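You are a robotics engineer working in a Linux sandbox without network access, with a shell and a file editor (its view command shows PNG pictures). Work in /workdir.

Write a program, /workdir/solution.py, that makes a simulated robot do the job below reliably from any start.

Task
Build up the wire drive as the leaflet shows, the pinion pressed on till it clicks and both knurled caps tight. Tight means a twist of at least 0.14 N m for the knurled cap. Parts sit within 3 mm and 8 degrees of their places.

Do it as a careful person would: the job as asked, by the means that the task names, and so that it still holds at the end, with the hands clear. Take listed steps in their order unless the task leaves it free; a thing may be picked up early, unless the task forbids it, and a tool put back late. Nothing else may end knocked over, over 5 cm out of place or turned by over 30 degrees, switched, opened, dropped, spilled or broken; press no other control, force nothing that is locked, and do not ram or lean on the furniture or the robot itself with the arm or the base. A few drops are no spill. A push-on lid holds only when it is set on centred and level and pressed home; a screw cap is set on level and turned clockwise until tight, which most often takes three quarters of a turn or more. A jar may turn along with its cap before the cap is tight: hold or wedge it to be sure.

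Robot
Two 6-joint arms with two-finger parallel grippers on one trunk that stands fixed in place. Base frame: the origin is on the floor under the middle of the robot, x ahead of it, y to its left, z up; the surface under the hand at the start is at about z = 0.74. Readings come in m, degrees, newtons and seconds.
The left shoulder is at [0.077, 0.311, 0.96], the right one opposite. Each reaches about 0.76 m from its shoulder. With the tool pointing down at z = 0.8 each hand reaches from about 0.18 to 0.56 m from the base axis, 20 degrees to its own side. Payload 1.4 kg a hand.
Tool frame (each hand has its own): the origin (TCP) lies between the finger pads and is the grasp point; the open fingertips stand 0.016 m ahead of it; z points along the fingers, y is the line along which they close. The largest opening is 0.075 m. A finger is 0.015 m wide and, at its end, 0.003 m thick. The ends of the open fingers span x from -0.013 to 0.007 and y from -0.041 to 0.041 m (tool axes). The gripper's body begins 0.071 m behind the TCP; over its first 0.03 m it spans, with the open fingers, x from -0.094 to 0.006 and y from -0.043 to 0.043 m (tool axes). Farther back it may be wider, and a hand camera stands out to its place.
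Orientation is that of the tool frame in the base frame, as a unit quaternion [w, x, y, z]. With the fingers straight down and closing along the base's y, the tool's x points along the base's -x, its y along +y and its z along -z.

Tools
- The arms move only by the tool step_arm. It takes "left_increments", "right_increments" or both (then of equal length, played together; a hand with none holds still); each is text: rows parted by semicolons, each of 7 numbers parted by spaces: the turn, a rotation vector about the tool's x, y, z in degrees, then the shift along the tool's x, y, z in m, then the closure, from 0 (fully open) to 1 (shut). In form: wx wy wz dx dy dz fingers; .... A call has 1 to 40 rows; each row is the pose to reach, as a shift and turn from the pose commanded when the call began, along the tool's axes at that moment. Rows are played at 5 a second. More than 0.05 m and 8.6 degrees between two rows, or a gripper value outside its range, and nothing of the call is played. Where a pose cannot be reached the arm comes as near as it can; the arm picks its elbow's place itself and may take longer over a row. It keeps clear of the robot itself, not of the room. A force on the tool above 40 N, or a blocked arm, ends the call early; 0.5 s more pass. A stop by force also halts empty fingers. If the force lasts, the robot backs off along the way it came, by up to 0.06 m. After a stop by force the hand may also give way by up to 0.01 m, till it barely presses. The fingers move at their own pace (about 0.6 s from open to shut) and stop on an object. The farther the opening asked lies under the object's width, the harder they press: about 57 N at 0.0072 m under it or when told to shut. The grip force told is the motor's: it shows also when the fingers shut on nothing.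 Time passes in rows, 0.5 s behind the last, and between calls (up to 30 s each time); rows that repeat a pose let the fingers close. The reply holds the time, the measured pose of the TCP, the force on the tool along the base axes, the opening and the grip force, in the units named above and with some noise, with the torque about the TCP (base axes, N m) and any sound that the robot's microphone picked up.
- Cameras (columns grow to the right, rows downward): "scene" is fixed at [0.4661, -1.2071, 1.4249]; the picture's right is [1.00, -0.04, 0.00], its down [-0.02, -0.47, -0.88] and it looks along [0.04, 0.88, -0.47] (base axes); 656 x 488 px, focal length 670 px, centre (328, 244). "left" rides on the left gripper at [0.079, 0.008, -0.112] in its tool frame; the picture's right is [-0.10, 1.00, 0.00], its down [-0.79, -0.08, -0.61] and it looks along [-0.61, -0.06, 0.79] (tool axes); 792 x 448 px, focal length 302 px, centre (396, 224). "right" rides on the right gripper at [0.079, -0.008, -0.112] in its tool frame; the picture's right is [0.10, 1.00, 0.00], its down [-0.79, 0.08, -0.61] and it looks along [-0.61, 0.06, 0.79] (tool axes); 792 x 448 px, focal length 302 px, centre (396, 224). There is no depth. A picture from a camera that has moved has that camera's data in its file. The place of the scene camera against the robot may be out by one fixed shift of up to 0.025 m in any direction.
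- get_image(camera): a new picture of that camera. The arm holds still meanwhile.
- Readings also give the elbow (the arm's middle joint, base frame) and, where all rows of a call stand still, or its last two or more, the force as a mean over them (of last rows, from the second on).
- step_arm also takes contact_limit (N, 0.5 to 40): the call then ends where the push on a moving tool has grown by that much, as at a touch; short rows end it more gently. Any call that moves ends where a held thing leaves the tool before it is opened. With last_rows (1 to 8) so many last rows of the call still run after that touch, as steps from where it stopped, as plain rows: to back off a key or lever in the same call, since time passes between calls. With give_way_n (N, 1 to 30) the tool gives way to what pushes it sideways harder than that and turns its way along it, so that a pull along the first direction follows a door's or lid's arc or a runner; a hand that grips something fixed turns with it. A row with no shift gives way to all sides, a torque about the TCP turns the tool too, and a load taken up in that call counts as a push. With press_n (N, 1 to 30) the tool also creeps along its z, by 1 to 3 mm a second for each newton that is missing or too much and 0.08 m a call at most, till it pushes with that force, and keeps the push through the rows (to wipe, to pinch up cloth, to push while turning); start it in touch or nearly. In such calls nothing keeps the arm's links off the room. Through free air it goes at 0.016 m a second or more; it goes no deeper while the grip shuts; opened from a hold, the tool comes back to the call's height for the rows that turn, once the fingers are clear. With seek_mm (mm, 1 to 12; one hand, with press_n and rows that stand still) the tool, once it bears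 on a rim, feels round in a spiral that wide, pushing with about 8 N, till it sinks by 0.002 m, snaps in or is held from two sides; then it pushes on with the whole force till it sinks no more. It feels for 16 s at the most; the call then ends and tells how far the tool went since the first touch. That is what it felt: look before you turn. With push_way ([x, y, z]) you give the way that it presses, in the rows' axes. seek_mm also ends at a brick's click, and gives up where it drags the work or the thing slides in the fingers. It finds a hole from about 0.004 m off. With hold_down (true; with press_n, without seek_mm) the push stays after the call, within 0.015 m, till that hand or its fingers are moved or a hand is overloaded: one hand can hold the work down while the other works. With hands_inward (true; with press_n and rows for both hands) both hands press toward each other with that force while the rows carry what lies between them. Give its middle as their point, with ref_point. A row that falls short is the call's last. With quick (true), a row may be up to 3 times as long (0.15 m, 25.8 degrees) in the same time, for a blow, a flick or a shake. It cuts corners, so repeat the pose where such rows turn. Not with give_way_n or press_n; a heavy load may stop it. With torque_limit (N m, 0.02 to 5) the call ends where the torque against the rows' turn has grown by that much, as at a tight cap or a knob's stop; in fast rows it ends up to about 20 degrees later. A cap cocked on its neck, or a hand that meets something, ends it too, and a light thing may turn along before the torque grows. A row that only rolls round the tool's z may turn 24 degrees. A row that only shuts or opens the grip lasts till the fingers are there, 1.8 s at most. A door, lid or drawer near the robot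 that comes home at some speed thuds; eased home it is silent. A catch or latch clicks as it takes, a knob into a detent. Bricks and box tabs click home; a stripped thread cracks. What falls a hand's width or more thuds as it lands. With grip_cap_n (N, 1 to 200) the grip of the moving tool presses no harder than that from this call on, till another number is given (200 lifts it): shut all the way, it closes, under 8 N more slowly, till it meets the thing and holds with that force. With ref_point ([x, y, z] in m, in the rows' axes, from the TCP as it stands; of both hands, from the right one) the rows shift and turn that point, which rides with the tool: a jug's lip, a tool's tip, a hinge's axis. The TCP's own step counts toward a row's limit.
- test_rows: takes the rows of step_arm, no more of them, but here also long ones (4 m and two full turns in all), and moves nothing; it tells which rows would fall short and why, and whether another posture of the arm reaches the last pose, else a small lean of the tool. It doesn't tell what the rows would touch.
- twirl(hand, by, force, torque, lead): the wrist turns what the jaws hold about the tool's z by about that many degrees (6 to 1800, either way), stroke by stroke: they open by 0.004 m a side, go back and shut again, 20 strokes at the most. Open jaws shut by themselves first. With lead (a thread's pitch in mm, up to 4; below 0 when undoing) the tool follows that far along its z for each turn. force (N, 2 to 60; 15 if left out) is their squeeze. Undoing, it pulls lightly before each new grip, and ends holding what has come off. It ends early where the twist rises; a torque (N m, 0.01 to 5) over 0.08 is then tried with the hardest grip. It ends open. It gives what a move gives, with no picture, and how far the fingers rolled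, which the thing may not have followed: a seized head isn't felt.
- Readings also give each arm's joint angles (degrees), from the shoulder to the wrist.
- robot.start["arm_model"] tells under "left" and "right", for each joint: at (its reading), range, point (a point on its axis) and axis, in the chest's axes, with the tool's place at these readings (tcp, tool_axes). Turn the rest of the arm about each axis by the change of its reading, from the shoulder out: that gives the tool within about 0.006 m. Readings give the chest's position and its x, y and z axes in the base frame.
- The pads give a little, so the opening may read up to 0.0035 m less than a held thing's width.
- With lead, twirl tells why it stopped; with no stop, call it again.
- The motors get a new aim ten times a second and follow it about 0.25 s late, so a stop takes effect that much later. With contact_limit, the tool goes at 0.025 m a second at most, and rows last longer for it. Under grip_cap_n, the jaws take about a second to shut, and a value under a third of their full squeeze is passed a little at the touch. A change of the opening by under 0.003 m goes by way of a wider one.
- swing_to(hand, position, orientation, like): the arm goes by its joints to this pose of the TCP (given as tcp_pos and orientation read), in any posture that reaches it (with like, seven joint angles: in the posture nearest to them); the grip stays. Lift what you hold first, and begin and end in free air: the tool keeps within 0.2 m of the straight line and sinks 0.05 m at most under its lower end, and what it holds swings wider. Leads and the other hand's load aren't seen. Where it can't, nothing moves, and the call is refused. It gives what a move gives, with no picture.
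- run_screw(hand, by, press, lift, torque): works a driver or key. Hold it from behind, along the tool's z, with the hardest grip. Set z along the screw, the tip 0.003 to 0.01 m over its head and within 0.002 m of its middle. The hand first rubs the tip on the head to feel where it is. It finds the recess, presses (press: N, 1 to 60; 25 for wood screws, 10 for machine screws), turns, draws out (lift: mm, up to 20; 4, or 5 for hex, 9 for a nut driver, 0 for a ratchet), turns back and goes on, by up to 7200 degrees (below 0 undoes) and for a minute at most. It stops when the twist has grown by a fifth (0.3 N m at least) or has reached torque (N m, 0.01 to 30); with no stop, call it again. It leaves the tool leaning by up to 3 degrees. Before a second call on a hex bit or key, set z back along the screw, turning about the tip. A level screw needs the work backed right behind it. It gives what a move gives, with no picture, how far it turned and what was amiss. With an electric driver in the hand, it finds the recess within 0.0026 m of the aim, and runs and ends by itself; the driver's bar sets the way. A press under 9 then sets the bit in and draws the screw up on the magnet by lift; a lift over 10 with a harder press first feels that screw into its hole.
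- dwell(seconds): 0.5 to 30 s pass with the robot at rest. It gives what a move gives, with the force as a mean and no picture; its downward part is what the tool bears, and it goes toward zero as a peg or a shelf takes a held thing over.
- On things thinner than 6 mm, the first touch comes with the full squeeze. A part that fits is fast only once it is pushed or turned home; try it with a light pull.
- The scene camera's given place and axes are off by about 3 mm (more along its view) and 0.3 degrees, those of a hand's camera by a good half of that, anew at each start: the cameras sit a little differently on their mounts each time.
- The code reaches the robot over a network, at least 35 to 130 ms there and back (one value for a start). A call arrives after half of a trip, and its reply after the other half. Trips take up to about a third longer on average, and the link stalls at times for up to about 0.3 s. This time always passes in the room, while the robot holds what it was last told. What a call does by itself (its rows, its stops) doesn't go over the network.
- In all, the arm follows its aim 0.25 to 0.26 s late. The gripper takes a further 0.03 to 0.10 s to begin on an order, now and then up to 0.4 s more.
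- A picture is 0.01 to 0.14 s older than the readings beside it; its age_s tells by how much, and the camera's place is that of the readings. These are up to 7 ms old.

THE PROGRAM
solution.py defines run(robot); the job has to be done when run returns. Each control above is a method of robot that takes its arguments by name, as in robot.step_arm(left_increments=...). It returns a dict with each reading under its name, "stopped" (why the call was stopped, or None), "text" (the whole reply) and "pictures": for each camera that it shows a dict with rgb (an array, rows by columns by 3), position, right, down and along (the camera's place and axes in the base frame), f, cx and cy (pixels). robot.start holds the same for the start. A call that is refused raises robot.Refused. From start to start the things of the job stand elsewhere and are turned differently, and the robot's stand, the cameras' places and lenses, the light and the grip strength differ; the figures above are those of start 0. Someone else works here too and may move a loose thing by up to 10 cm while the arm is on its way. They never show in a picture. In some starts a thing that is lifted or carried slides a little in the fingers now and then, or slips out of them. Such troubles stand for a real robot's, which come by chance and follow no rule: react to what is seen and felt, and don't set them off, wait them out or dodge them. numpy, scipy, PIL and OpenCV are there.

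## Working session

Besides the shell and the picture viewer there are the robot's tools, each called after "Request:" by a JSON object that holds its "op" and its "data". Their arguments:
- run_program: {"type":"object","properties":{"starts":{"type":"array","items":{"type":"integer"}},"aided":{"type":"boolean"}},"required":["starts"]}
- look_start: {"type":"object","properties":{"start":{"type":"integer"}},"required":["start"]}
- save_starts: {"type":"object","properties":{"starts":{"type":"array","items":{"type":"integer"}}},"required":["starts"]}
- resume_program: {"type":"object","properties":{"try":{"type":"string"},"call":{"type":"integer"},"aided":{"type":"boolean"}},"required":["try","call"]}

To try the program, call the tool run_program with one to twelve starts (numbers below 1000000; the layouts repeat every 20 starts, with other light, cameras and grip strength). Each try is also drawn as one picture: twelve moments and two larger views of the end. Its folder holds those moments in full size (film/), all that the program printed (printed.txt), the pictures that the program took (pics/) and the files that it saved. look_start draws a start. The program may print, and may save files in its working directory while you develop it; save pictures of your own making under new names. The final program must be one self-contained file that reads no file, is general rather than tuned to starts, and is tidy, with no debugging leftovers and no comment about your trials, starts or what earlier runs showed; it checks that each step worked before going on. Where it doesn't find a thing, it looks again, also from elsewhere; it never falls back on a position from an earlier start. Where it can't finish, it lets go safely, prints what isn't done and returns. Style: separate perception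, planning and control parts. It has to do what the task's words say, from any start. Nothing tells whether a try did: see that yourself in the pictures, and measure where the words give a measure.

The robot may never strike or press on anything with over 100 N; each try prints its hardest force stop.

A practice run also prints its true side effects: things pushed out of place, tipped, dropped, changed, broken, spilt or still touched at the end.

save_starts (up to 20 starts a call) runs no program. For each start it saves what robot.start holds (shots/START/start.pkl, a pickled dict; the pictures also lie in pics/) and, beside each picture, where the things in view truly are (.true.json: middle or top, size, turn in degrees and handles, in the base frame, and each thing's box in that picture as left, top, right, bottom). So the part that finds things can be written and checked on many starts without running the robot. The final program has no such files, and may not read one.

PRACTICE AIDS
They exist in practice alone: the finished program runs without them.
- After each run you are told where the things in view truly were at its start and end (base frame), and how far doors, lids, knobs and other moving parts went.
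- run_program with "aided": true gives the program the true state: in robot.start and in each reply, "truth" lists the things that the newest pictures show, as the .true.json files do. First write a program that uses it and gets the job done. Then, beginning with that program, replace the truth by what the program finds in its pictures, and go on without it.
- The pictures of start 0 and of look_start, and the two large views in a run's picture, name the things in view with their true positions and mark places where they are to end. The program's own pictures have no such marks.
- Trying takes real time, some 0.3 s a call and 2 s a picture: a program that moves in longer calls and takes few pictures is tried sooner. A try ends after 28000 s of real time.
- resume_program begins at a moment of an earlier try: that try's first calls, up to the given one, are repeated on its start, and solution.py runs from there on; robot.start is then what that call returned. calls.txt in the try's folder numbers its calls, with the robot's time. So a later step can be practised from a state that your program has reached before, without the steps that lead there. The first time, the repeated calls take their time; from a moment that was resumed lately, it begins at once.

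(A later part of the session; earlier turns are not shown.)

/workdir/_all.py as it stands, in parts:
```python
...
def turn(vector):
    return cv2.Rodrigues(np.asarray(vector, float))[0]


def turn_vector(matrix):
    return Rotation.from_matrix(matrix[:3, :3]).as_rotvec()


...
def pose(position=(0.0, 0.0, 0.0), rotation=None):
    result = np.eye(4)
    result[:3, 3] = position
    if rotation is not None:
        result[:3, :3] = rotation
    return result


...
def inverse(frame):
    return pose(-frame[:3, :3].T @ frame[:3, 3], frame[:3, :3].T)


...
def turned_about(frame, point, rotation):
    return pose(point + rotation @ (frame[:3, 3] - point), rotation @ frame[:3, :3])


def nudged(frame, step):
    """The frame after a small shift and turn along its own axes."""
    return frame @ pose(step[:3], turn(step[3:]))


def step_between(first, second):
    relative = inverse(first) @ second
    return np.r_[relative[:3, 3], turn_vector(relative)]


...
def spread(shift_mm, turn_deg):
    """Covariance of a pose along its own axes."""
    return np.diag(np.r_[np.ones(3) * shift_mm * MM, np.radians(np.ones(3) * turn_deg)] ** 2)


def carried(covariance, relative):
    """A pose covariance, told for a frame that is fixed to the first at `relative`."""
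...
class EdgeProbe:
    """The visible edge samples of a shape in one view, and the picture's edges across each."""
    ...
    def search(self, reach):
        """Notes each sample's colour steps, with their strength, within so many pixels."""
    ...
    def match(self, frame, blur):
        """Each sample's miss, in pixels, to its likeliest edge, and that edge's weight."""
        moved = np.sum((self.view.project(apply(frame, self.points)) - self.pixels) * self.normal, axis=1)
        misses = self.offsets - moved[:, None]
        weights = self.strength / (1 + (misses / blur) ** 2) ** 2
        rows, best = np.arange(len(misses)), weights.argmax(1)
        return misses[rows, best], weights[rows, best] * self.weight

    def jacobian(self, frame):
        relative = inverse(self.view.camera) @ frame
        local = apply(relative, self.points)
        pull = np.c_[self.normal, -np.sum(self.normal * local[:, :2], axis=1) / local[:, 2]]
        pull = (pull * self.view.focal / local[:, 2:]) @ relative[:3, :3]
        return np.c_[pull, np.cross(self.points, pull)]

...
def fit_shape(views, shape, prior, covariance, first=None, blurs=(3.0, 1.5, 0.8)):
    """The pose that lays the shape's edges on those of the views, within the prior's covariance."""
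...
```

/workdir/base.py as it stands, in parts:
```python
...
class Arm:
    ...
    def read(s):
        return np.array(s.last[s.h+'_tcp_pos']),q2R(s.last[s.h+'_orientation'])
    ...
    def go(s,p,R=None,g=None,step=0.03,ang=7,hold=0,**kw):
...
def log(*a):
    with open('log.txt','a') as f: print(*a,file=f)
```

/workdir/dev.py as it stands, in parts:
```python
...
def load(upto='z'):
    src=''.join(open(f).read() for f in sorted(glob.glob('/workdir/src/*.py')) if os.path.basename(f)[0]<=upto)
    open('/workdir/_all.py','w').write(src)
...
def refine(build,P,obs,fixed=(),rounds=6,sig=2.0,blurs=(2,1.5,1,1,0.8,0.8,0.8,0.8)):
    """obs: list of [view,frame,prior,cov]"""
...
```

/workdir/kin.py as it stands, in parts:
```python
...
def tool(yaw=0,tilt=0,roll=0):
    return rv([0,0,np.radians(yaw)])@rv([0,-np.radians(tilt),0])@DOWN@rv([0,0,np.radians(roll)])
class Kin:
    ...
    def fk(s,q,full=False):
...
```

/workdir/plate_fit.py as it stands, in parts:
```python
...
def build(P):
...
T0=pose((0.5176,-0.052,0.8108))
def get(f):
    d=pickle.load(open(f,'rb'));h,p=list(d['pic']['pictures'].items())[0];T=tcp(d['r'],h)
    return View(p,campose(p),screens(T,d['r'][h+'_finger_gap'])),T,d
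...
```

View /workdir/v/a.png

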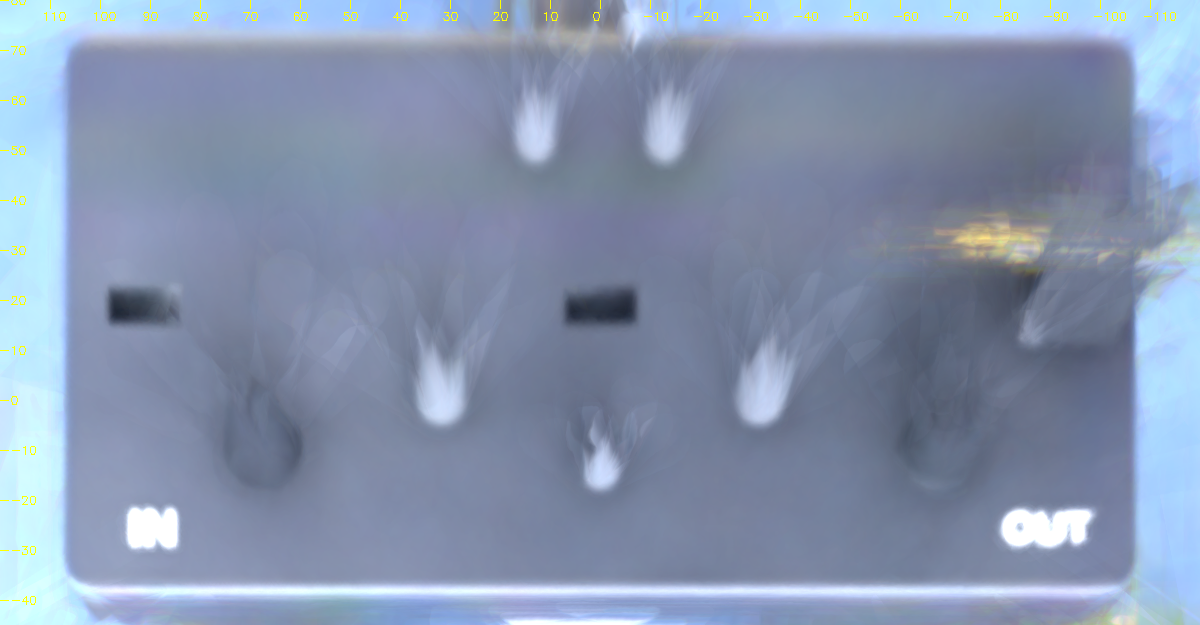

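```bash
cd /workdir; cat > plate2.py <<'E'
from plate_fit import *
P,ob=pickle.load(open('plate.pkl','rb'))
P={k:v*32/31.8 for k,v in P.items()};P.update(yb=92,sl2=7.2,c=1.5,th=12,x0=-36.7,x1=73,w0=-108,w1=108,rw=2.5)
obs=[]
for fr,sc,f in ob:
    if sc<0.45: continue
    v,T,d=get(f);obs.append([v,fr,T0,carried(spread(15,5),inverse(T)@T0),sc,f])
P=refine(build,P,obs,fixed=('ys','rw','yw0','yw1'),rounds=8);print(P)
pickle.dump((P,[(o[1],o[4],o[5]) for o in obs]),open('plate2.pkl','wb'))
E
python3 plate2.py; cat > kinfit.py <<'E'
from plate_fit import *
from kin import Kin
P,ob=pickle.load(open('plate2.pkl','rb'))
np.set_printoptions(precision=2,suppress=True,linewidth=180)
for run,h in(('start0','left'),('start6','right')):
    print(run,h)
    for fr,sc,f in [o for o in ob if run in o[2] and h in o[2]][:12]:
        v,T,d=get(f)
        true=T0@inverse(fr)@T
        print(np.array(d['r'][h+'_joint angles'])[[0,1,3,4,5,6]],(true[:3,3]-T[:3,3])*1e3,np.degrees(turn_vector(true[:3,:3]@T[:3,:3].T)),'tool',step_between(T,true)[:3]*1e3,np.degrees(step_between(T,true)[3:]))
E
python3 kinfit.py
```

```text
score 0.805 0.555
{'ys': 32.0, 'rs': 4.87, 'zs': 23.87, 'rt': 3.97, 'zt': 29.66, 'xm': -14.04, 'rm': 3.86, 'zm': 14.93, 'xp': -9.99, 'yp': 68.01, 'rp': 3.98, 'zp': 35.55, 'rb': 7.97, 'zb': 15.0, 'xv': 52.03, 'yv': 13.0, 'rv': 3.88, 'zv': 30.64, 'xl': 18.79, 'sw': 3.41, 'sl': 7.21, 'yb': 92.0, 'sw2': 3.24, 'sl2': 7.2, 'x0': -37.85, 'x1': 73.01, 'w0': -107.95, 'w1': 107.98, 'th': 10.26, 'c': 0.28, 'cp': 2.81, 'zw': 16.69, 'rw': 2.5, 'yw0': -56.99, 'yw1': -123.73}
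start0 left
[ 42.5  26.3  85.8  34.4 103.8  19.9] [-4.93  4.37 -5.86] [-2.    2.59  1.47] tool [8.34 2.58 1.2 ] [ 1.34  1.82 -2.79]
[ 35.6  60.6  35.   57.   84.7 -13.4] [-3.54  6.66 -3.68] [-1.83  3.58  2.32] tool [ 8.26  1.47 -0.15] [ 2.39  0.96 -3.86]
[36.2 44.4 52.3 60.6 88.4 -4.2] [-5.04  5.95 -3.98] [-1.61  2.75  2.72] tool [8.64 1.22 0.68] [ 1.72  1.04 -3.67]
[35.6 49.2 57.8 40.1 87.3 -2.7] [-5.    5.45 -4.2 ] [-1.8  3.   1.7] tool [ 8.42  1.1  -0.47] [ 1.82  1.15 -3.23]
[ 44.   46.5  49.7  61.  109.5  38.7] [-2.44  5.15 -5.99] [-1.86  2.25  2.38] tool [5.17 5.1  3.94] [ 0.48  2.2  -3.02]
[ 39.8  54.7  45.4  57.7 104.4  56.8] [-1.39  5.28 -4.07] [-1.83  2.37  2.4 ] tool [0.96 6.12 2.82] [-0.24  2.3  -3.05]
[37.2 52.  48.8 52.3 91.2  2.5] [-5.05  5.26 -4.03] [-1.73  2.8   2.19] tool [8.19 1.48 0.36] [ 1.69  1.32 -3.32]
[ 36.6  50.   50.4  56.1  85.4 -25.8] [-5.86  6.07 -4.55] [-1.49  2.94  2.49] tool [ 9.13 -2.83  0.72] [ 2.06  0.33 -3.57]
[ 33.9  40.4  67.7  44.4  82.8 -13.9] [-6.35  5.5  -3.57] [-1.69  3.08  2.14] tool [ 9.01 -1.26 -0.81] [ 2.01  0.73 -3.51]
[ 40.6  28.2  90.7  26.7 103.7  36.3] [-3.05  5.47 -5.38] [-2.04  2.65  1.59] tool [5.28 6.14 1.6 ] [ 0.62  2.21 -2.91]
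[ 51.2  32.8  78.5  40.4 116.3  39.5] [-2.95  5.41 -7.88] [-1.72  2.39  1.67] tool [7.51 5.16 4.12] [ 0.49  2.23 -2.5 ]
[34.3 42.6 47.9 73.4 87.8 -7.5] [-6.69  2.68 -1.64] [-1.65  2.48  2.88] tool [ 6.95 -2.5  -0.3 ] [ 1.97  0.73 -3.57]
start6 right
[ 35.2  37.9  74.8  44.1 108.9  37. ] [-3.19 -9.4  -1.91] [-1.37  2.06  2.87] tool [ 2.89 -9.67  0.56] [-0.06  1.92 -3.27]
[27.9 40.  57.7 61.3 89.5 29.1] [-2.78 -9.09 -0.67] [-0.68  1.11  2.74] tool [ 2.41 -9.03 -1.83] [-0.15  1.59 -2.58]
[ 41.7  24.8  83.8  51.5 114.4  84.2] [-5.48 -7.43 -4.62] [-1.74  2.03  2.88] tool [ -0.18 -10.13   1.96] [ 1.21  1.15 -3.56]
[ 34.6  30.8  86.1  32.  101.6  18.2] [-2.67 -8.51 -1.73] [-1.63  1.59  3.02] tool [ 4.76 -7.68 -0.99] [-0.62  1.91 -3.2 ]
[23.2 46.5 39.5 79.7 91.1 31.7] [-3.41 -8.71  0.53] [-0.17  1.17  2.68] tool [ 1.77 -8.98 -2.01] [-0.24  1.43 -2.54]
[ 23.4  23.7  95.7  27.2  80.3 -14.2] [-0.76 -6.35 -1.46] [-1.19  0.87  2.95] tool [ 4.7  -4.33 -1.48] [-1.39  1.44 -2.62]
[ 32.5  56.   45.2  62.   87.4 -47.3] [ 2.84 -7.64 -1.48] [-0.33  2.29  2.61] tool [ 7.28 -3.91  0.58] [-2.75  0.27 -2.13]
[27.7 25.3 89.4 34.  91.2  2. ] [-2.22 -7.24 -2.09] [-1.23  1.29  3.21] tool [ 5.44 -5.6  -0.88] [-1.19  1.69 -3.03]
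[ 35.9  55.9  37.3  71.  101.1   2.7] [-0.92 -9.1  -0.98] [-0.86  1.87  2.8 ] tool [ 5.8  -7.12  0.61] [-1.08  1.53 -2.93]
[32.1 24.2 80.6 51.7 93.7  6.8] [-2.46 -7.88 -1.75] [-1.19  1.36  3.03] tool [ 5.77 -6.14 -0.53] [-0.75  1.7  -3.01]
[ 30.1  15.   98.   34.7  89.8 -28.6] [-1.07 -6.32 -1.55] [-1.48  1.17  2.8 ] tool [ 6.13 -2.28 -0.89] [-1.64  1.12 -2.73]
[27.7 44.4 61.5 62.3 94.4 20.2] [-3.14 -7.51  1.01] [-0.32  1.62  2.84] tool [ 3.71 -7.07 -1.88] [-0.51  1.65 -2.8 ]
```

```bash
cd /workdir; cat > kinfit.py <<'E'
from plate_fit import *
from kin import Kin
P,ob=pickle.load(open('plate2.pkl','rb'));sh=build(P)
np.set_printoptions(precision=2,suppress=True,linewidth=200)
if not os.path.exists('kd.pkl'):
  D={}
  for run in('start0','start6','start10'):
    st=pickle.load(open(f'runs/005_{run}/start.pkl','rb'))
    for h in('left','right'):
        K=Kin(st,h);rows=[];qp=None
        for fr,sc,f in [o for o in ob if run+'/' in o[2] and h in o[2]]:
            v,T,d=get(f);q=np.array(d['r'][h+'_joint angles'])[[0,1,3,4,5,6]]
            ft=fit_shape([v],sh,T0,carried(spread(50,20),inverse(T)@T0),fr,(1.5,0.8,0.8))
            p,R,A,Pt=K.fk(q,True)
            rows.append(dict(q=q,dir=np.sign(q-qp) if qp is not None else 0*q,A=A,P=Pt,T=T,cam=v.camera,fr=ft.frame,cov=ft.covariance,sc=ft.score,fk=pose(p,R)));qp=q
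        D[run,h]=rows
  pickle.dump(D,open('kd.pkl','wb'))
D=pickle.load(open('kd.pkl','rb'))
from scipy.optimize import least_squares
def grav(r):
    P=r['P'];tip=r['T'][:3,3]
    m=[(1,(P[1]+P[2])/2,1.4),(2,(P[2]+P[3])/2,1.0),(3,(P[3]+P[4])/2,0.45),(4,P[5],0.4),(5,P[5]+0.06*r['T'][:3,2],0.6)]
    return np.array([sum(np.cross(c-P[j],[0,0,-9.81*w])@r['A'][j] for l,c,w in m if l>=j) for j in range(6)])
def model(x,r,use):
    dq=x[:6].copy()
    if 'g' in use:dq=dq+x[6:12]*r['g']/5
    if 'b' in use:dq=dq+x[12:18]*r['dir']
    if 's' in use:dq=dq+x[30:36]*(r['q']-r['qm'])/50
    E=np.eye(4)
    for j in range(6):E=E@turned_about(np.eye(4),r['P'][j],turn(r['A'][j]*np.radians(dq[j])))
    C=E@r['cam']
    if 'm' in use:C=nudged(C,np.r_[x[18:21]*MM,np.radians(x[21:24])])
    return C
for use in('','m','mg','mgb','mgbs'):
  for key,rows in D.items():
    qm=np.mean([r['q'] for r in rows],0)
    for r in rows:r['g']=grav(r);r['qm']=qm
    def res(x,raw=False):
        Tp=nudged(T0,np.r_[x[24:27]*MM,0,0,np.radians(x[29])]);o=[]
        for r in rows:
            e=step_between(Tp,model(x,r,use)@inverse(r['cam'])@r['fr'])
            o.append(np.r_[e[:3]*1e3,np.degrees(e[3:])] if raw else np.linalg.solve(np.linalg.cholesky(r['cov']*4+spread(0.3,0.1)),e))
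        return np.array(o) if raw else np.r_[np.ravel(o),x/np.r_[[3]*6,[1]*6,[.5]*6,[2]*3,[.3]*3,[1]*6,[1]*6]]
    s=least_squares(res,np.zeros(36));x=s.x
    print(use,key,'rms',res(x,True).std(0),*(('off',x[:6],'g',x[6:12],'b',x[12:18],'m',x[18:24],'pl',x[24:30]) if use=='mgb' else (x[30:],) if use=='mgbs' else ()))
r=rows[0];print(np.sqrt(np.diag(r['cov']))*np.r_[[1e3]*3,[57]*3],np.mean([step_between(r['T'],r['fk']) for r in rows],0)*1e3,np.std([step_between(r['T'],r['fk']) for r in rows],0)*1e3)
E
python3 kinfit.py
```

```text
 ('start0', 'left') rms [1.63 1.86 1.48 0.22 0.2  0.22]
 ('start0', 'right') rms [2.12 1.64 1.75 0.34 0.38 0.19]
 ('start6', 'left') rms [1.3  1.64 1.03 0.13 0.12 0.14]
 ('start6', 'right') rms [0.81 1.02 0.58 0.13 0.41 0.2 ]
 ('start10', 'left') rms [1.41 2.14 1.32 0.21 0.15 0.18]
 ('start10', 'right') rms [1.95 1.28 2.26 0.32 1.25 0.2 ]
m ('start0', 'left') rms [1.38 1.71 1.52 0.26 0.25 0.24]
m ('start0', 'right') rms [1.91 1.29 1.83 0.34 0.3  0.2 ]
m ('start6', 'left') rms [0.68 0.85 0.76 0.15 0.16 0.16]
m ('start6', 'right') rms [0.58 0.83 0.6  0.17 0.31 0.2 ]
m ('start10', 'left') rms [1.14 1.6  1.29 0.21 0.19 0.19]
m ('start10', 'right') rms [1.91 1.25 2.21 0.37 1.24 0.23]
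mg ('start0', 'left') rms [1.37 1.71 1.51 0.26 0.25 0.23]
mg ('start0', 'right') rms [1.89 1.28 1.84 0.33 0.3  0.2 ]
mg ('start6', 'left') rms [0.65 0.86 0.73 0.16 0.15 0.16]
mg ('start6', 'right') rms [0.54 0.82 0.58 0.15 0.3  0.19]
mg ('start10', 'left') rms [1.12 1.6  1.33 0.22 0.19 0.19]
mg ('start10', 'right') rms [1.87 1.24 2.22 0.36 1.24 0.22]
mgb ('start0', 'left') rms [1.44 1.49 1.54 0.25 0.27 0.21] off [-1.45  0.11  0.92  0.58 -2.71  2.14] g [ 0.   -0.01 -0.09 -0.74  1.33  0.  ] b [-0.08 -0.01  0.04  0.05 -0.05 -0.05] m [-1.99  1.81 -2.24 -0.14  0.04  0.15] pl [ 0.68 -0.53  1.3   0.    0.   -0.06]
mgb ('start0', 'right') rms [1.81 1.32 1.81 0.31 0.28 0.17] off [-1.24 -0.08 -0.92  1.5  -1.64 -1.28] g [-0.    0.19  0.96  0.75  1.69 -0.  ] b [-0.07 -0.06 -0.    0.01 -0.08 -0.06] m [ 0.09  2.   -3.66 -0.32  0.21  0.11] pl [-2.49 -1.3  -0.08  0.    0.   -0.25]
mgb ('start6', 'left') rms [0.59 0.68 0.59 0.13 0.16 0.16] off [ 0.14  0.84 -1.29  0.87  0.88  0.31] g [-0.   -0.12  0.72 -0.19  1.63 -0.  ] b [-0.1  -0.04  0.   -0.01 -0.06 -0.06] m [-3.94  1.77 -2.63  0.11 -0.18  0.2 ] pl [ 0.27 -0.15 -0.6   0.    0.   -0.47]
mgb ('start6', 'right') rms [0.5  0.75 0.46 0.13 0.27 0.16] off [-0.81  0.4  -2.2   1.59 -1.26 -3.42] g [0.   0.1  1.57 0.13 1.97 0.  ] b [-0.06 -0.07 -0.01 -0.02 -0.06 -0.08] m [-1.82  0.93 -2.07 -0.14  0.15  0.14] pl [-0.72 -0.37 -0.4   0.    0.   -0.06]
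mgb ('start10', 'left') rms [1.24 1.36 1.34 0.2  0.18 0.17] off [-0.72  1.6  -1.25  3.22 -0.48 -1.11] g [ 0.   -0.24  0.4   0.48  0.99 -0.  ] b [-0.08 -0.01  0.04  0.03 -0.07 -0.08] m [-3.56  2.62 -2.57  0.17  0.09  0.28] pl [-2.39  1.8  -0.59  0.    0.    0.26]
mgb ('start10', 'right') rms [1.8  1.26 2.15 0.33 1.26 0.19] off [ 0.05 -0.98 -0.57  1.04  0.13 -3.48] g [ 0.    0.2   1.14 -2.04  2.88  0.  ] b [-0.05 -0.01  0.06 -0.01 -0.11 -0.07] m [-0.19 -0.86  1.77 -0.29  0.04 -0.11] pl [-0.27 -0.18  0.02  0.    0.    0.31]
mgbs ('start0', 'left') rms [1.35 1.46 1.54 0.25 0.3  0.2 ] [-0.38  0.78  0.37  0.46 -1.05 -0.  ]
mgbs ('start0', 'right') rms [1.76 1.31 1.81 0.32 0.28 0.17] [ 0.03  0.53  0.15  0.03 -0.57 -0.02]
mgbs ('start6', 'left') rms [0.58 0.65 0.6  0.13 0.16 0.12] [ 0.38 -0.02 -0.19 -0.48 -0.55 -0.13]
mgbs ('start6', 'right') rms [0.46 0.74 0.42 0.11 0.26 0.16] [ 0.07  0.95 -0.08 -0.29 -0.8  -0.01]
mgbs ('start10', 'left') rms [1.23 1.3  1.32 0.19 0.2  0.15] [ 0.11  0.36  0.25  0.11 -0.34 -0.26]
mgbs ('start10', 'right') rms [1.71 1.28 2.16 0.34 1.26 0.21] [ 0.55 -0.01  0.06  0.03 -0.78  0.  ]
[0.11 0.06 0.1  0.07 0.1  0.08] [-0.07  0.04 -0.07  0.11 -0.09  0.07] [0.31 0.31 0.28 0.96 1.11 1.33]
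```

```bash
cd /workdir; cat > kinfit2.py <<'E'
from plate_fit import *
np.set_printoptions(precision=2,suppress=True,linewidth=220)
D=pickle.load(open('kd.pkl','rb'))
exec(open('kinfit.py').read().split('import least_squares')[1].split('def model')[0])
def loo(X,y,sig,noise):
    n=len(X);out=[]
    for i in range(n):
        k=np.arange(n)!=i;A=X[k].reshape(-1,X.shape[2]);w=np.linalg.solve(A.T@A/noise**2+np.diag(1/sig**2),A.T@y[k].ravel()/noise**2);out.append(y[i]-X[i]@w)
    return np.array(out),w
for use in('','b','g','bg','bgl'):
  for key,rows in D.items():
    rows=[r for r in rows if r['sc']>0.6]
    Xp=[];Xr=[];yp=[];yr=[]
    for r in rows:
        T=r['T'];true=T0@inverse(r['fr'])@T;g=grav(r)/5
        yp.append((true[:3,3]-T[:3,3])*1e3);yr.append(np.degrees(turn_vector(true[:3,:3]@T[:3,:3].T)))
        J=np.cross(r['A'],T[:3,3]-r['P']).T*17.45;A=r['A'].T
        xp=[J,T[:3,:3],np.eye(3)];xr=[A,T[:3,:3],np.eye(3)];sp=[3]*6+[5]*6;sr=[3]*6+[1]*6
        if 'b' in use:xp.append(J*r['dir']);xr.append(A*r['dir']);sp+=[.2]*6;sr+=[.2]*6
        if 'g' in use:xp.append(J*g);xr.append(A*g);sp+=[2]*6;sr+=[2]*6
        if 'l' in use:
            xp.append(np.diff(np.vstack([r['P'],T[:3,3]]),axis=0).T*10);sp+=[2]*6
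        Xp.append(np.hstack(xp));Xr.append(np.hstack(xr))
    ep,wp=loo(np.array(Xp),np.array(yp),np.array(sp),0.3);er,wr=loo(np.array(Xr),np.array(yr),np.array(sr),0.1)
    print(use,key,len(rows),np.std(yp,0),'->',ep.std(0),np.std(yr,0),'->',er.std(0))
    if use=='bgl':print('   p',wp,'\n   r',wr)
E
python3 kinfit2.py
```

```text
 ('start0', 'left') 19 [1.51 1.01 1.52] -> [0.81 0.82 0.52] [0.17 0.37 0.46] -> [0.08 0.14 0.11]
 ('start0', 'right') 21 [0.98 1.18 1.38] -> [0.54 0.91 0.63] [0.36 0.29 0.21] -> [0.12 0.17 0.15]
 ('start6', 'left') 22 [1.76 1.36 0.93] -> [0.75 0.95 0.82] [0.19 0.22 0.16] -> [0.13 0.11 0.14]
 ('start6', 'right') 21 [2.27 0.97 1.29] -> [0.72 1.01 0.71] [0.44 0.48 0.18] -> [0.17 0.26 0.2 ]
 ('start10', 'left') 21 [1.69 1.4  2.06] -> [1.33 1.31 1.83] [0.38 0.2  0.18] -> [0.25 0.18 0.2 ]
 ('start10', 'right') 18 [1.64 1.4  0.77] -> [0.69 0.99 0.53] [0.43 0.5  0.19] -> [0.15 0.28 0.15]
b ('start0', 'left') 19 [1.51 1.01 1.52] -> [0.8  0.74 0.5 ] [0.17 0.37 0.46] -> [0.08 0.14 0.12]
b ('start0', 'right') 21 [0.98 1.18 1.38] -> [0.61 0.87 0.5 ] [0.36 0.29 0.21] -> [0.12 0.16 0.12]
b ('start6', 'left') 22 [1.76 1.36 0.93] -> [0.69 0.85 0.77] [0.19 0.22 0.16] -> [0.09 0.12 0.16]
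b ('start6', 'right') 21 [2.27 0.97 1.29] -> [0.74 1.08 0.61] [0.44 0.48 0.18] -> [0.16 0.27 0.17]
b ('start10', 'left') 21 [1.69 1.4  2.06] -> [1.3  1.25 1.91] [0.38 0.2  0.18] -> [0.21 0.18 0.19]
b ('start10', 'right') 18 [1.64 1.4  0.77] -> [0.8  1.08 0.41] [0.43 0.5  0.19] -> [0.15 0.25 0.14]
g ('start0', 'left') 19 [1.51 1.01 1.52] -> [0.7  0.82 0.49] [0.17 0.37 0.46] -> [0.07 0.14 0.11]
g ('start0', 'right') 21 [0.98 1.18 1.38] -> [0.55 0.86 0.62] [0.36 0.29 0.21] -> [0.12 0.13 0.13]
g ('start6', 'left') 22 [1.76 1.36 0.93] -> [0.76 0.95 0.87] [0.19 0.22 0.16] -> [0.13 0.1  0.13]
g ('start6', 'right') 21 [2.27 0.97 1.29] -> [0.73 1.03 0.7 ] [0.44 0.48 0.18] -> [0.16 0.24 0.19]
g ('start10', 'left') 21 [1.69 1.4  2.06] -> [1.36 1.43 1.94] [0.38 0.2  0.18] -> [0.26 0.17 0.2 ]
g ('start10', 'right') 18 [1.64 1.4  0.77] -> [0.62 0.91 0.53] [0.43 0.5  0.19] -> [0.15 0.23 0.14]
bg ('start0', 'left') 19 [1.51 1.01 1.52] -> [0.66 0.66 0.43] [0.17 0.37 0.46] -> [0.08 0.14 0.12]
bg ('start0', 'right') 21 [0.98 1.18 1.38] -> [0.59 0.85 0.5 ] [0.36 0.29 0.21] -> [0.12 0.13 0.11]
bg ('start6', 'left') 22 [1.76 1.36 0.93] -> [0.69 0.87 0.81] [0.19 0.22 0.16] -> [0.1  0.12 0.14]
bg ('start6', 'right') 21 [2.27 0.97 1.29] -> [0.75 1.08 0.63] [0.44 0.48 0.18] -> [0.17 0.24 0.16]
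bg ('start10', 'left') 21 [1.69 1.4  2.06] -> [1.34 1.43 2.02] [0.38 0.2  0.18] -> [0.21 0.19 0.18]
bg ('start10', 'right') 18 [1.64 1.4  0.77] -> [0.75 1.   0.39] [0.43 0.5  0.19] -> [0.16 0.23 0.13]
bgl ('start0', 'left') 19 [1.51 1.01 1.52] -> [0.64 0.69 0.44] [0.17 0.37 0.46] -> [0.08 0.14 0.12]
   p [-1.79 -0.94  1.17  2.39 -5.08  0.91 -1.18 -2.56 -4.46  3.02  2.02 -8.41 -0.03 -0.02  0.03  0.02  0.21  0.29  0.    0.21 -0.43 -3.55  1.37 -0.   -0.48  0.46  0.21  2.39  0.15 -2.03] 
   r [-0.27  0.    0.    0.   -3.25  3.45 -0.17 -0.16 -0.3   0.85 -1.06  0.03 -0.04 -0.02 -0.05  0.   -0.01 -0.06  0.    0.23  0.85  2.01  2.1   0.01]
bgl ('start0', 'right') 21 [0.98 1.18 1.38] -> [0.58 0.87 0.43] [0.36 0.29 0.21] -> [0.12 0.13 0.11]
   p [-1.01 -0.93 -0.36  2.04 -2.2   0.43  0.63 -0.94 -4.78  6.94 -0.14 -1.87 -0.06 -0.06  0.   -0.   -0.09  0.07  0.    0.32  0.85 -1.58  1.13  0.   -0.   -0.14 -0.54  2.   -0.72 -0.72] 
   r [-0.42  0.08  0.08  0.08 -1.85 -0.53 -0.32 -0.47 -0.04 -0.47 -0.22 -0.05 -0.05  0.    0.02 -0.07 -0.07 -0.08  0.    0.46  0.71  1.54  3.78 -0.  ]
bgl ('start6', 'left') 22 [1.76 1.36 0.93] -> [0.68 0.87 0.85] [0.19 0.22 0.16] -> [0.1  0.12 0.14]
   p [-0.52  1.24 -2.78  0.94 -0.92  4.95  0.66 -0.34 -1.85 -4.51  1.15  2.02 -0.11 -0.04  0.01  0.02 -0.    0.27  0.   -0.26  2.08 -1.16  0.72  0.    0.36  0.8   0.26  1.02 -0.51  0.59] 
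   r [ 0.45  0.06  0.06  0.06  0.61  1.06 -0.03 -0.05 -0.08  0.58 -0.55 -0.05 -0.05 -0.02  0.01 -0.03 -0.08 -0.04  0.    0.2   0.41  1.27  4.16 -0.01]
bgl ('start6', 'right') 21 [2.27 0.97 1.29] -> [0.74 1.11 0.55] [0.44 0.48 0.18] -> [0.17 0.24 0.16]
   p [-1.06 -0.19 -1.78  1.7  -2.5  -1.2   0.12 -3.26 -2.4   2.42 -0.04 -2.41 -0.07 -0.06  0.01  0.01 -0.06 -0.06  0.    0.09  1.56 -1.37  1.14  0.   -0.02  0.24 -0.69  1.69 -0.37 -0.42] 
   r [-0.2  -0.73 -0.73 -0.73 -1.51 -2.26 -0.37 -0.23 -0.33 -1.    0.4  -0.02 -0.05 -0.04  0.01 -0.12 -0.08 -0.09  0.    0.65  1.61  1.16  3.59 -0.  ]
bgl ('start10', 'left') 21 [1.69 1.4  2.06] -> [1.39 1.42 2.08] [0.38 0.2  0.18] -> [0.21 0.19 0.18]
   p [-0.66  2.54 -2.34  3.56 -2.05  1.19  0.58 -0.85 -3.19  4.79  2.43  2.45 -0.05 -0.01  0.05  0.04  0.2   0.32  0.   -0.52  1.36 -0.81  0.17 -0.01  0.38  1.01 -0.31  0.94 -0.61 -0.27] 
   r [-0.07  1.56  1.56  1.56 -0.72 -0.62 -0.12 -0.09  0.   -0.04 -0.87  0.01 -0.07 -0.01  0.   -0.04 -0.19 -0.05  0.   -0.03  0.06 -0.51  1.96 -0.  ]
bgl ('start10', 'right') 18 [1.64 1.4  0.77] -> [0.75 1.02 0.36] [0.43 0.5  0.19] -> [0.16 0.23 0.13]
   p [-0.14 -1.35  0.26  1.81 -0.17 -2.29 -1.77 -1.64 -2.3   3.37  3.18 -3.74 -0.04 -0.05  0.02  0.03 -0.11  0.06  0.    0.38  0.03 -0.75  0.63  0.   -0.25 -0.15 -0.35  1.64 -0.94 -0.13] 
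   r [-0.   -0.91 -0.91 -0.91  0.03 -2.83 -0.26 -0.43 -0.35 -0.54  0.57 -0.   -0.03 -0.01  0.02 -0.08 -0.08 -0.08  0.    0.38  2.23  1.02  2.53 -0.  ]
```

```bash
cd /workdir; cat > intr.py <<'E'
from plate_fit import *
np.set_printoptions(precision=3,suppress=True,linewidth=220)
P,ob=pickle.load(open('plate2.pkl','rb'));sh=build(P)
for run in('start0','start6','start10'):
  for h in('left','right'):
    H=np.eye(4)*1e-3;g=np.zeros(4);mv=[]
    for fr,sc,f in [o for o in ob if run+'/' in o[2] and h in o[2]]:
        v,T,d=get(f);pr=EdgeProbe(v,sh,fr);pr.search(5);m,w=pr.match(fr,1.0);J=pr.jacobian(fr)
        u=(pr.pixels-v.centre);r2=(u**2).sum(1,keepdims=True)/v.focal**2
        B=np.c_[(u*pr.normal).sum(1),(u*r2*pr.normal).sum(1),pr.normal]
        A=(J.T*w)@J;C=(J.T*w)@B;H+=(B.T*w)@B-C.T@np.linalg.solve(A,C);g+=(B.T*w)@m-C.T@np.linalg.solve(A,(J.T*w)@m)
        mv.append(np.r_[step_between(T,v.camera)[:3]*1e3,np.degrees(step_between(T,v.camera)[3:])])
    print(run,h,np.linalg.solve(H,g),np.sqrt(np.diag(np.linalg.inv(H))),'mount',np.mean(mv,0),np.std(mv,0))
D=pickle.load(open('kd.pkl','rb'))
for r in D['start10','left']:
    T=r['T'];true=T0@inverse(r['fr'])@T
    print(r['q'],(true[:3,3]-T[:3,3])*1e3,np.degrees(turn_vector(true[:3,:3]@T[:3,:3].T)),round(r['sc'],2),np.linalg.norm(r['cam'][:3,3]-T0[:3,3]).round(2))
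E
python3 intr.py
```

```text
start0 left [ 0.     0.002  0.407 -0.7  ] [0.002 0.002 0.273 0.903] mount [  78.972    6.879 -112.247  -28.426  -31.387   91.815] [0.407 0.247 0.304 0.075 0.068 0.059]
start0 right [-0.    -0.001 -0.082  0.728] [0.002 0.001 0.219 0.628] mount [  79.355   -7.848 -112.571  -30.554  -27.773   81.113] [0.352 0.368 0.253 0.113 0.067 0.07 ]
start6 left [ 0.002  0.003  0.388 -0.688] [0.002 0.001 0.231 0.776] mount [  79.94     7.536 -112.942  -28.411  -31.355   91.761] [0.287 0.462 0.396 0.073 0.07  0.063]
start6 right [ 0.001  0.002  0.589 -0.167] [0.002 0.002 0.241 0.706] mount [  79.115   -7.129 -112.4    -30.55   -27.722   81.102] [0.324 0.349 0.283 0.086 0.057 0.06 ]
start10 left [ 0.002  0.003  0.093 -0.237] [0.002 0.001 0.236 0.822] mount [  78.178    8.071 -111.614  -28.482  -31.487   91.699] [0.392 0.522 0.303 0.09  0.09  0.066]
start10 right [-0.002 -0.     0.338 -0.47 ] [0.002 0.001 0.222 0.637] mount [  78.733   -8.303 -112.187  -30.497  -27.83    81.002] [0.414 0.298 0.291 0.088 0.069 0.062]
[ 42.5  26.6  85.3  34.9 103.8  19.9] [-5.087  6.769 -6.579] [ 2.888  2.685 -0.984] 0.8 0.28
[36.  44.4 52.5 60.6 88.1 -4.4] [-5.894  8.29  -3.153] [ 2.478  2.741 -0.583] 0.76 0.28
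[35.6 49.5 57.6 40.1 87.3 -2.5] [-6.747  7.08  -6.238] [ 2.576  2.719 -0.852] 0.83 0.19
[ 43.7  46.9  49.1  61.3 108.9  38.5] [-3.925  7.76  -4.351] [ 2.957  2.904 -0.668] 0.82 0.26
[ 39.9  53.9  46.8  57.2 104.5  57. ] [-4.674  6.513 -4.571] [ 2.855  3.145 -0.84 ] 0.81 0.21
[37.2 51.9 49.3 52.  91.3  2.8] [-6.504  7.317 -4.928] [ 2.645  2.796 -0.788] 0.83 0.21
[ 36.5  50.1  50.3  56.2  85.5 -26. ] [-7.118  7.914 -4.714] [ 2.578  2.763 -0.688] 0.78 0.23
[ 33.8  40.3  68.   44.4  82.8 -13.9] [-7.067  7.059 -4.627] [ 2.475  2.865 -0.773] 0.81 0.25
[ 40.6  28.4  90.9  26.7 103.5  36.2] [-3.792  7.822 -6.916] [ 2.88   3.046 -0.777] 0.81 0.25
[ 51.2  32.7  78.8  39.7 116.2  39.6] [-3.081  8.278 -6.684] [ 3.453  2.474 -0.93 ] 0.83 0.28
[ 36.5  24.   97.4  22.5  83.8 -32. ] [-5.37   9.076 -7.184] [ 2.521  2.77  -0.67 ] 0.79 0.27
[34.2 42.7 47.8 73.4 87.7 -7.6] [-5.632  6.94  -0.347] [ 1.788  3.376 -0.77 ] 0.74 0.33
[ 42.4  25.4  88.6  31.3 101.3  19.3] [-4.735  7.861 -7.554] [ 2.957  2.796 -0.892] 0.8 0.28
[ 43.8  56.3  47.4  49.8 117.3  43.2] [-2.434  8.922 -6.123] [ 3.042  3.008 -0.636] 0.83 0.18
[ 50.5  53.6  35.6  74.6 117.3  33.7] [-3.737  8.2   -4.408] [ 3.285  2.603 -0.639] 0.84 0.29
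[ 36.   49.2  56.   48.8  85.  -10.2] [-5.165  9.896 -3.837] [ 2.514  2.732 -0.423] 0.83 0.22
[ 39.7  33.5  79.   35.  108.2  52.6] [-3.339  7.016 -7.645] [ 2.877  3.167 -0.779] 0.81 0.23
[35.7 35.2 76.  35.6 92.1  3.3] [-6.493  6.236 -5.422] [ 2.53   2.828 -0.802] 0.81 0.25
[34.7 34.1 70.  51.5 89.2 -6.5] [-6.878  6.346 -3.403] [ 2.537  2.876 -0.659] 0.77 0.3
[38.2 33.1 79.6 31.3 93.9  5.1] [-5.211  8.099 -7.725] [ 2.689  2.926 -0.8  ] 0.81 0.24
[ 40.6  25.5  84.1  36.4  91.9 -29.2] [-9.905 12.631 -0.33 ] [ 3.571  2.885 -0.122] 0.61 0.29
```

```bash
cd /workdir; sed -i "s/^    qm=np.mean/    rows=[r for r in rows if r['sc']>0.72]\n    qm=np.mean/; s/for use in('','m','mg','mgb','mgbs')/for use in('m','mg','mgb')/" kinfit.py; python3 kinfit.py | cut -c1-260
```

```text
m ('start0', 'left') rms [0.51 0.74 0.5  0.15 0.22 0.17]
m ('start0', 'right') rms [0.44 0.72 0.48 0.11 0.2  0.14]
m ('start6', 'left') rms [0.68 0.85 0.76 0.15 0.16 0.16]
m ('start6', 'right') rms [0.58 0.83 0.6  0.17 0.31 0.2 ]
m ('start10', 'left') rms [0.63 0.83 0.57 0.15 0.16 0.15]
m ('start10', 'right') rms [0.48 0.78 0.41 0.15 0.29 0.14]
mg ('start0', 'left') rms [0.51 0.74 0.5  0.15 0.22 0.17]
mg ('start0', 'right') rms [0.44 0.72 0.46 0.09 0.2  0.14]
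mg ('start6', 'left') rms [0.65 0.86 0.73 0.16 0.15 0.16]
mg ('start6', 'right') rms [0.54 0.82 0.58 0.15 0.3  0.19]
mg ('start10', 'left') rms [0.62 0.84 0.51 0.17 0.16 0.15]
mg ('start10', 'right') rms [0.48 0.78 0.4  0.13 0.28 0.14]
mgb ('start0', 'left') rms [0.48 0.62 0.41 0.13 0.25 0.17] off [-1.43  0.34  0.77  0.72 -2.71  2.11] g [-0.   -0.05 -0.16 -0.84  1.09  0.  ] b [-0.08 -0.01  0.02  0.02 -0.06 -0.06] m [-1.63  1.15 -2.1  -0.18  0.02  0.1 ] pl [ 0.75 -0.59  0.75  0.    0.   -0.11
mgb ('start0', 'right') rms [0.36 0.61 0.29 0.08 0.17 0.11] off [-1.2  -0.02 -0.55  1.5  -1.62 -1.17] g [ 0.    0.19  0.64  0.4   1.13 -0.  ] b [-0.06 -0.07  0.    0.02 -0.08 -0.06] m [-0.09  1.42 -3.72 -0.36  0.17  0.11] pl [-2.71 -1.41 -0.9   0.    0.   -0.3
mgb ('start6', 'left') rms [0.59 0.68 0.59 0.13 0.16 0.16] off [ 0.14  0.84 -1.29  0.87  0.88  0.31] g [-0.   -0.12  0.72 -0.19  1.63 -0.  ] b [-0.1  -0.04  0.   -0.01 -0.06 -0.06] m [-3.94  1.77 -2.63  0.11 -0.18  0.2 ] pl [ 0.27 -0.15 -0.6   0.    0.   -0.47
mgb ('start6', 'right') rms [0.5  0.75 0.46 0.13 0.27 0.16] off [-0.81  0.4  -2.2   1.59 -1.26 -3.42] g [0.   0.1  1.57 0.13 1.97 0.  ] b [-0.06 -0.07 -0.01 -0.02 -0.06 -0.08] m [-1.82  0.93 -2.07 -0.14  0.15  0.14] pl [-0.72 -0.37 -0.4   0.    0.   -0.06]
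mgb ('start10', 'left') rms [0.64 0.74 0.41 0.14 0.16 0.15] off [-0.71  1.8  -1.33  3.31 -0.48 -1.13] g [ 0.   -0.29  0.36  0.23  0.82 -0.  ] b [-0.08 -0.02  0.02 -0.01 -0.06 -0.07] m [-3.31  2.18 -2.49  0.13  0.07  0.25] pl [-2.37  1.79 -1.06  0.    0.    0.2
mgb ('start10', 'right') rms [0.43 0.71 0.25 0.1  0.23 0.11] off [ 0.08 -0.26 -0.67  1.11  0.1  -3.23] g [0.   0.18 0.61 0.34 1.29 0.  ] b [-0.05 -0.04  0.02  0.01 -0.11 -0.06] m [-1.19  1.12 -0.18 -0.32  0.03 -0.  ] pl [-1.23 -0.67  0.07  0.    0.    0.07]
[0.11 0.06 0.1  0.07 0.1  0.08] [-0.05  0.01 -0.05  0.17 -0.04  0.09] [0.33 0.28 0.28 0.99 1.2  1.42]
```

```bash
cd /workdir; cat > solution.py <<'E'
import sys
sys.path.insert(0,'/workdir')
from base import *
def run(robot):
    pickle.dump(robot.start,open('start.pkl','wb'))
    A=Arm(robot,'right');L=Arm(robot,'left')
    A.go([0.40,-0.2,0.98],tool(15,10))
    p=np.array([0.52,-0.05,0.89]);A.go(p,tool(25,22))
    def st(tag):
        pp,RR=A.read();log('##',tag,'cmd',np.round((A.p-p)*1e3,1),'read',np.round((pp-p)*1e3,1),A.last['right_force'],A.last['right_wrist_torque'])
    st('arrive')
    for i in range(4): A.last=robot.dwell(seconds=0.5);st('dwell')
    for ax in range(3):
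        for d in (0.5,0.5,1,1,-0.5,-0.5,-1,-1,-1,-1,2):
            A.go(A.p+np.eye(3)[ax]*d*1e-3);st(f'ax{ax} {d}')
    for i in range(5):
        A.go(A.p-[0,0,0.003]);st('down')
    for i in range(3): A.last=robot.dwell(seconds=0.5);st('dwell')
    A.go([0.42,-0.1,0.95],tool(25,10))
    n=0
    def shot():
        nonlocal n
        A.last=L.last=robot.dwell(seconds=1)
        pickle.dump(dict(r=A.last,pic=robot.get_image(camera='left')),open(f'fl{n}.pkl','wb'));n+=1
    L.go([0.35,0.25,1.0],tool(-40,20))
    L.go([0.40,0.07,0.93],tool(-70,45))
    for roll,g in((0,0),(0,1),(45,0.5),(90,0.5),(-45,0.5),(-90,0.5)):
        A.go([0.42,-0.06,0.90],tool(25,3,roll),g=g,hold=3);shot()
    L.go([0.35,0.25,1.0],tool(-40,20))
    A.go([0.42,-0.1,0.95],tool(25,10),g=0)
    for g in (0,0.3,0.6,0.8,1):
        A.go([0.40,-0.1,0.83],tool(25,5),g=g,hold=3)
        r=robot.dwell(seconds=1);pickle.dump(dict(r=r,pic=robot.get_image(camera='right')),open(f'own_right{g}.pkl','wb'))
        L.go([0.3,0.3,0.83],tool(0,5),g=g,hold=3)
        r=robot.dwell(seconds=1);pickle.dump(dict(r=r,pic=robot.get_image(camera='left')),open(f'own_left{g}.pkl','wb'))
        log('gap',g,r['left_finger_gap'],r['right_finger_gap'],r['left_grasp_force'])
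E
```

```text
(no output)
```

Request:
{"op": "run_program", "data": {"starts": [0]}}

```text
start 0: the program ran to its end; ended at 115 s after 100 calls; force stops 0; side effects: none; picture: runs/007_start0/film.png
truly, at the start (base frame, m): brass wire guide middle [0.49, -0.235, 0.766], turned -90.0 degrees; blue wire guide middle [0.49, -0.295, 0.766], turned -90.0 degrees; drive gear middle [0.429, 0.21, 0.751], turned -58.0 degrees; feed roll middle [0.441, 0.043, 0.746], turned -86.0 degrees; inlet pressure arm middle [0.632, -0.236, 0.756], turned -100.0 degrees; tensioner middle [0.452, -0.426, 0.751], turned 146.0 degrees; drive gear middle [0.525, 0.18, 0.751], turned -112.0 degrees; feed roll middle [0.592, 0.178, 0.746], turned -76.0 degrees; outlet pressure arm middle [0.625, -0.413, 0.756], turned -111.0 degrees; tensioner middle [0.556, -0.295, 0.751], turned 156.0 degrees; motor pinion middle [0.438, 0.101, 0.75], turned -95.0 degrees; knurled cap middle [0.47, 0.285, 0.748], turned -114.0 degrees; knurled cap middle [0.658, 0.375, 0.748], turned -64.0 degrees
truly, at the end (base frame, m): brass wire guide middle [0.49, -0.235, 0.766], turned -90.0 degrees; blue wire guide middle [0.49, -0.295, 0.766], turned -90.0 degrees; drive gear middle [0.429, 0.21, 0.751], turned -58.0 degrees; feed roll middle [0.441, 0.043, 0.746], turned -86.0 degrees; inlet pressure arm middle [0.632, -0.236, 0.756], turned -100.0 degrees; tensioner middle [0.452, -0.426, 0.751], turned 146.0 degrees; drive gear middle [0.525, 0.18, 0.751], turned -112.0 degrees; feed roll middle [0.592, 0.178, 0.746], turned -76.0 degrees; outlet pressure arm middle [0.625, -0.413, 0.756], turned -111.0 degrees; tensioner middle [0.556, -0.295, 0.751], turned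 156.0 degrees; motor pinion middle [0.438, 0.101, 0.75], turned -95.0 degrees; knurled cap middle [0.47, 0.285, 0.748], turned -114.0 degrees; knurled cap middle [0.658, 0.375, 0.748], turned -64.0 degrees; leaflet middle [0.797, 0.052, 0.873], turned -71.0 degrees
```

```bash
cd /workdir; R=$(ls -d runs/*|tail -1); grep -E '##|gap|STOP' $R/log.txt | sed 's/## //; s/  */ /g'; python3 - <<E
import pickle,cv2,numpy as np
ims=[pickle.load(open(f'$R/fl{n}.pkl','rb'))['pic']['pictures']['left']['rgb'][::-1,::-1,::-1][120:448,200:620] for n in range(6)]
ims=[cv2.resize((255*(i/255.)**0.6).astype(np.uint8),None,fx=1.2,fy=1.2) for i in ims]
cv2.imwrite('v/a.png',np.vstack([np.hstack(ims[:3]),np.hstack(ims[3:])]))
E
```

```text
arrive cmd [0. 0. 0.] read [-0.5 0.9 0.7] [-3.5, -3.1, -0.5] [0.01, 0.0, -0.01]
dwell cmd [0. 0. 0.] read [-0.4 1. 0.8] [-3.3, -1.4, -1.0] [0.03, -0.01, -0.06]
dwell cmd [0. 0. 0.] read [-0.4 1.1 0.8] [-3.5, -1.9, -1.3] [-0.04, 0.04, -0.02]
dwell cmd [0. 0. 0.] read [-0.4 1.1 0.8] [-2.2, -1.2, -0.4] [0.0, -0.01, 0.02]
dwell cmd [0. 0. 0.] read [-0.3 1.1 0.8] [-3.0, -2.0, 0.2] [0.0, -0.01, 0.0]
ax0 0.5 cmd [0.5 0. 0. ] read [-0.3 1.1 0.8] [-2.4, -0.8, 0.1] [0.01, -0.04, 0.0]
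ax0 0.5 cmd [1. 0. 0.] read [0.8 1. 0.8] [-2.9, -2.6, -0.3] [-0.02, 0.0, 0.02]
ax0 1 cmd [2. 0. 0.] read [0.9 1. 0.9] [-2.8, -1.2, -1.2] [0.03, -0.02, 0.0]
ax0 1 cmd [3. 0. 0.] read [2.8 1.6 1. ] [-4.1, -1.0, -0.4] [-0.02, -0.04, -0.01]
ax0 -0.5 cmd [2.5 0. 0. ] read [2.9 1.6 1. ] [-2.9, -2.0, -0.7] [0.01, -0.02, 0.01]
ax0 -0.5 cmd [2. 0. 0.] read [2.8 1.8 1.2] [-0.3, -0.2, 0.4] [-0.02, -0.01, 0.02]
ax0 -1 cmd [1. 0. 0.] read [ 0.9 1.4 -0.7] [2.2, 1.3, 0.9] [0.01, -0.01, -0.01]
ax0 -1 cmd [0. 0. 0.] read [-1.2 0.8 -2.6] [4.3, 2.9, -0.1] [0.0, 0.04, 0.0]
ax0 -1 cmd [-1. 0. 0.] read [-2.7 0.2 -2.7] [4.1, 1.3, -0.2] [0.01, -0.01, 0.0]
ax0 -1 cmd [-2. 0. 0.] read [-2.8 0.2 -2.7] [3.4, 1.3, 0.3] [0.0, 0.04, 0.04]
ax0 2 cmd [0. 0. 0.] read [-1.3 1.2 -0.8] [-3.7, -1.1, -1.0] [0.01, -0.03, -0.02]
ax1 0.5 cmd [0. 0.5 0. ] read [-1.2 1.2 -0.6] [-1.1, -0.5, -0.6] [0.02, 0.02, -0.01]
ax1 0.5 cmd [0. 1. 0.] read [-0.2 1.6 0.5] [-3.1, -1.2, -0.6] [0.0, -0.05, -0.01]
ax1 1 cmd [0. 2. 0.] read [0.3 2.9 0.6] [-3.5, -1.6, 0.1] [0.04, 0.01, 0.0]
ax1 1 cmd [0. 3. 0.] read [0.7 4.2 0.7] [-4.0, -2.0, 0.1] [0.04, 0.0, 0.03]
ax1 -0.5 cmd [0. 2.5 0. ] read [0.7 4.2 0.9] [-3.1, -1.8, -0.6] [0.06, 0.0, 0.01]
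ax1 -0.5 cmd [0. 2. 0.] read [-0.3 3. -0.6] [1.9, 0.6, 1.0] [0.03, -0.01, 0.06]
ax1 -1 cmd [0. 1. 0.] read [-1.4 1.9 -2.5] [4.3, 1.5, 0.6] [0.02, 0.01, 0.01]
ax1 -1 cmd [0. 0. 0.] read [-1.6 0.7 -2.3] [3.1, 1.5, 0.1] [0.04, 0.01, -0.02]
ax1 -1 cmd [ 0. -1. 0.] read [-2.1 -0.2 -2.7] [3.2, 1.9, -0.1] [0.02, 0.02, -0.03]
ax1 -1 cmd [ 0. -2. 0.] read [-1.9 -1. -2.9] [1.7, 1.3, -0.4] [0.01, 0.01, 0.01]
ax1 2 cmd [0. 0. 0.] read [0. 1.5 0.2] [-3.7, -1.3, -0.8] [0.0, 0.01, 0.03]
ax2 0.5 cmd [0. 0. 0.5] read [0.1 1.4 0.5] [-1.8, -2.1, -0.7] [0.02, 0.01, -0.02]
ax2 0.5 cmd [0. 0. 1.] read [0.1 1.4 0.5] [-1.2, -1.0, -1.0] [-0.01, -0.02, -0.04]
ax2 1 cmd [0. 0. 2.] read [-0.2 1.5 1.4] [-2.3, -1.6, -0.3] [-0.02, -0.01, 0.01]
ax2 1 cmd [0. 0. 3.] read [0. 1.2 2.3] [-1.8, -1.4, 0.0] [0.02, -0.03, 0.02]
ax2 -0.5 cmd [0. 0. 2.5] read [0.1 1.2 2.4] [-1.3, -1.2, -0.7] [0.02, -0.01, -0.02]
ax2 -0.5 cmd [0. 0. 2.] read [0.1 1.1 2.2] [-0.9, 0.1, -0.1] [-0.01, -0.02, -0.01]
ax2 -1 cmd [0. 0. 1.] read [0.1 1.1 2.1] [-0.1, -0.5, 0.1] [0.06, 0.0, 0.0]
ax2 -1 cmd [0. 0. 0.] read [-1.7 0.7 -1.2] [3.0, 1.7, 0.9] [0.0, 0.02, 0.01]
ax2 -1 cmd [ 0. 0. -1.] read [-2.1 0.5 -2.3] [1.5, 1.2, 0.2] [0.01, 0.02, 0.01]
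ax2 -1 cmd [ 0. 0. -2.] read [-1.6 0.4 -2.6] [0.3, -0.3, -0.4] [0.02, 0.03, -0.03]
ax2 2 cmd [0. 0. 0.] read [-1.2 0.9 -2.1] [-1.3, -1.0, -0.3] [-0.01, -0.01, 0.01]
down cmd [ 0. 0. -3.] read [-1.5 0.3 -4.1] [-2.1, -1.5, 0.0] [-0.03, -0.02, 0.02]
down cmd [ 0. 0. -6.] read [-1.2 0.5 -6.5] [1.7, 1.2, 0.4] [-0.01, 0.03, 0.01]
down cmd [ 0. 0. -9.] read [-0.6 0.3 -8.8] [0.7, 1.1, 0.6] [0.0, 0.03, 0.01]
down cmd [ 0. 0. -12.] read [ -0.7 0.4 -10.7] [0.5, 0.9, 0.5] [0.03, 0.03, -0.02]
down cmd [ 0. 0. -15.] read [ -0.4 0.8 -13.6] [-0.1, 0.2, -0.3] [0.02, 0.02, 0.03]
dwell cmd [ 0. 0. -15.] read [ -0.4 0.8 -13.7] [0.1, -0.3, 1.6] [0.0, 0.02, -0.01]
dwell cmd [ 0. 0. -15.] read [ -0.5 0.8 -13.7] [0.2, -0.2, -0.6] [-0.01, 0.03, 0.02]
dwell cmd [ 0. 0. -15.] read [ -0.5 0.8 -13.8] [0.2, 1.0, 1.1] [0.01, 0.03, -0.01]
gap 0 0.0752 0.075 0.2
gap 0.3 0.0532 0.0533 0.0
gap 0.6 0.03 0.03 0.0
gap 0.8 0.0152 0.0151 0.0
gap 1 0.0 0.0 44.1
```

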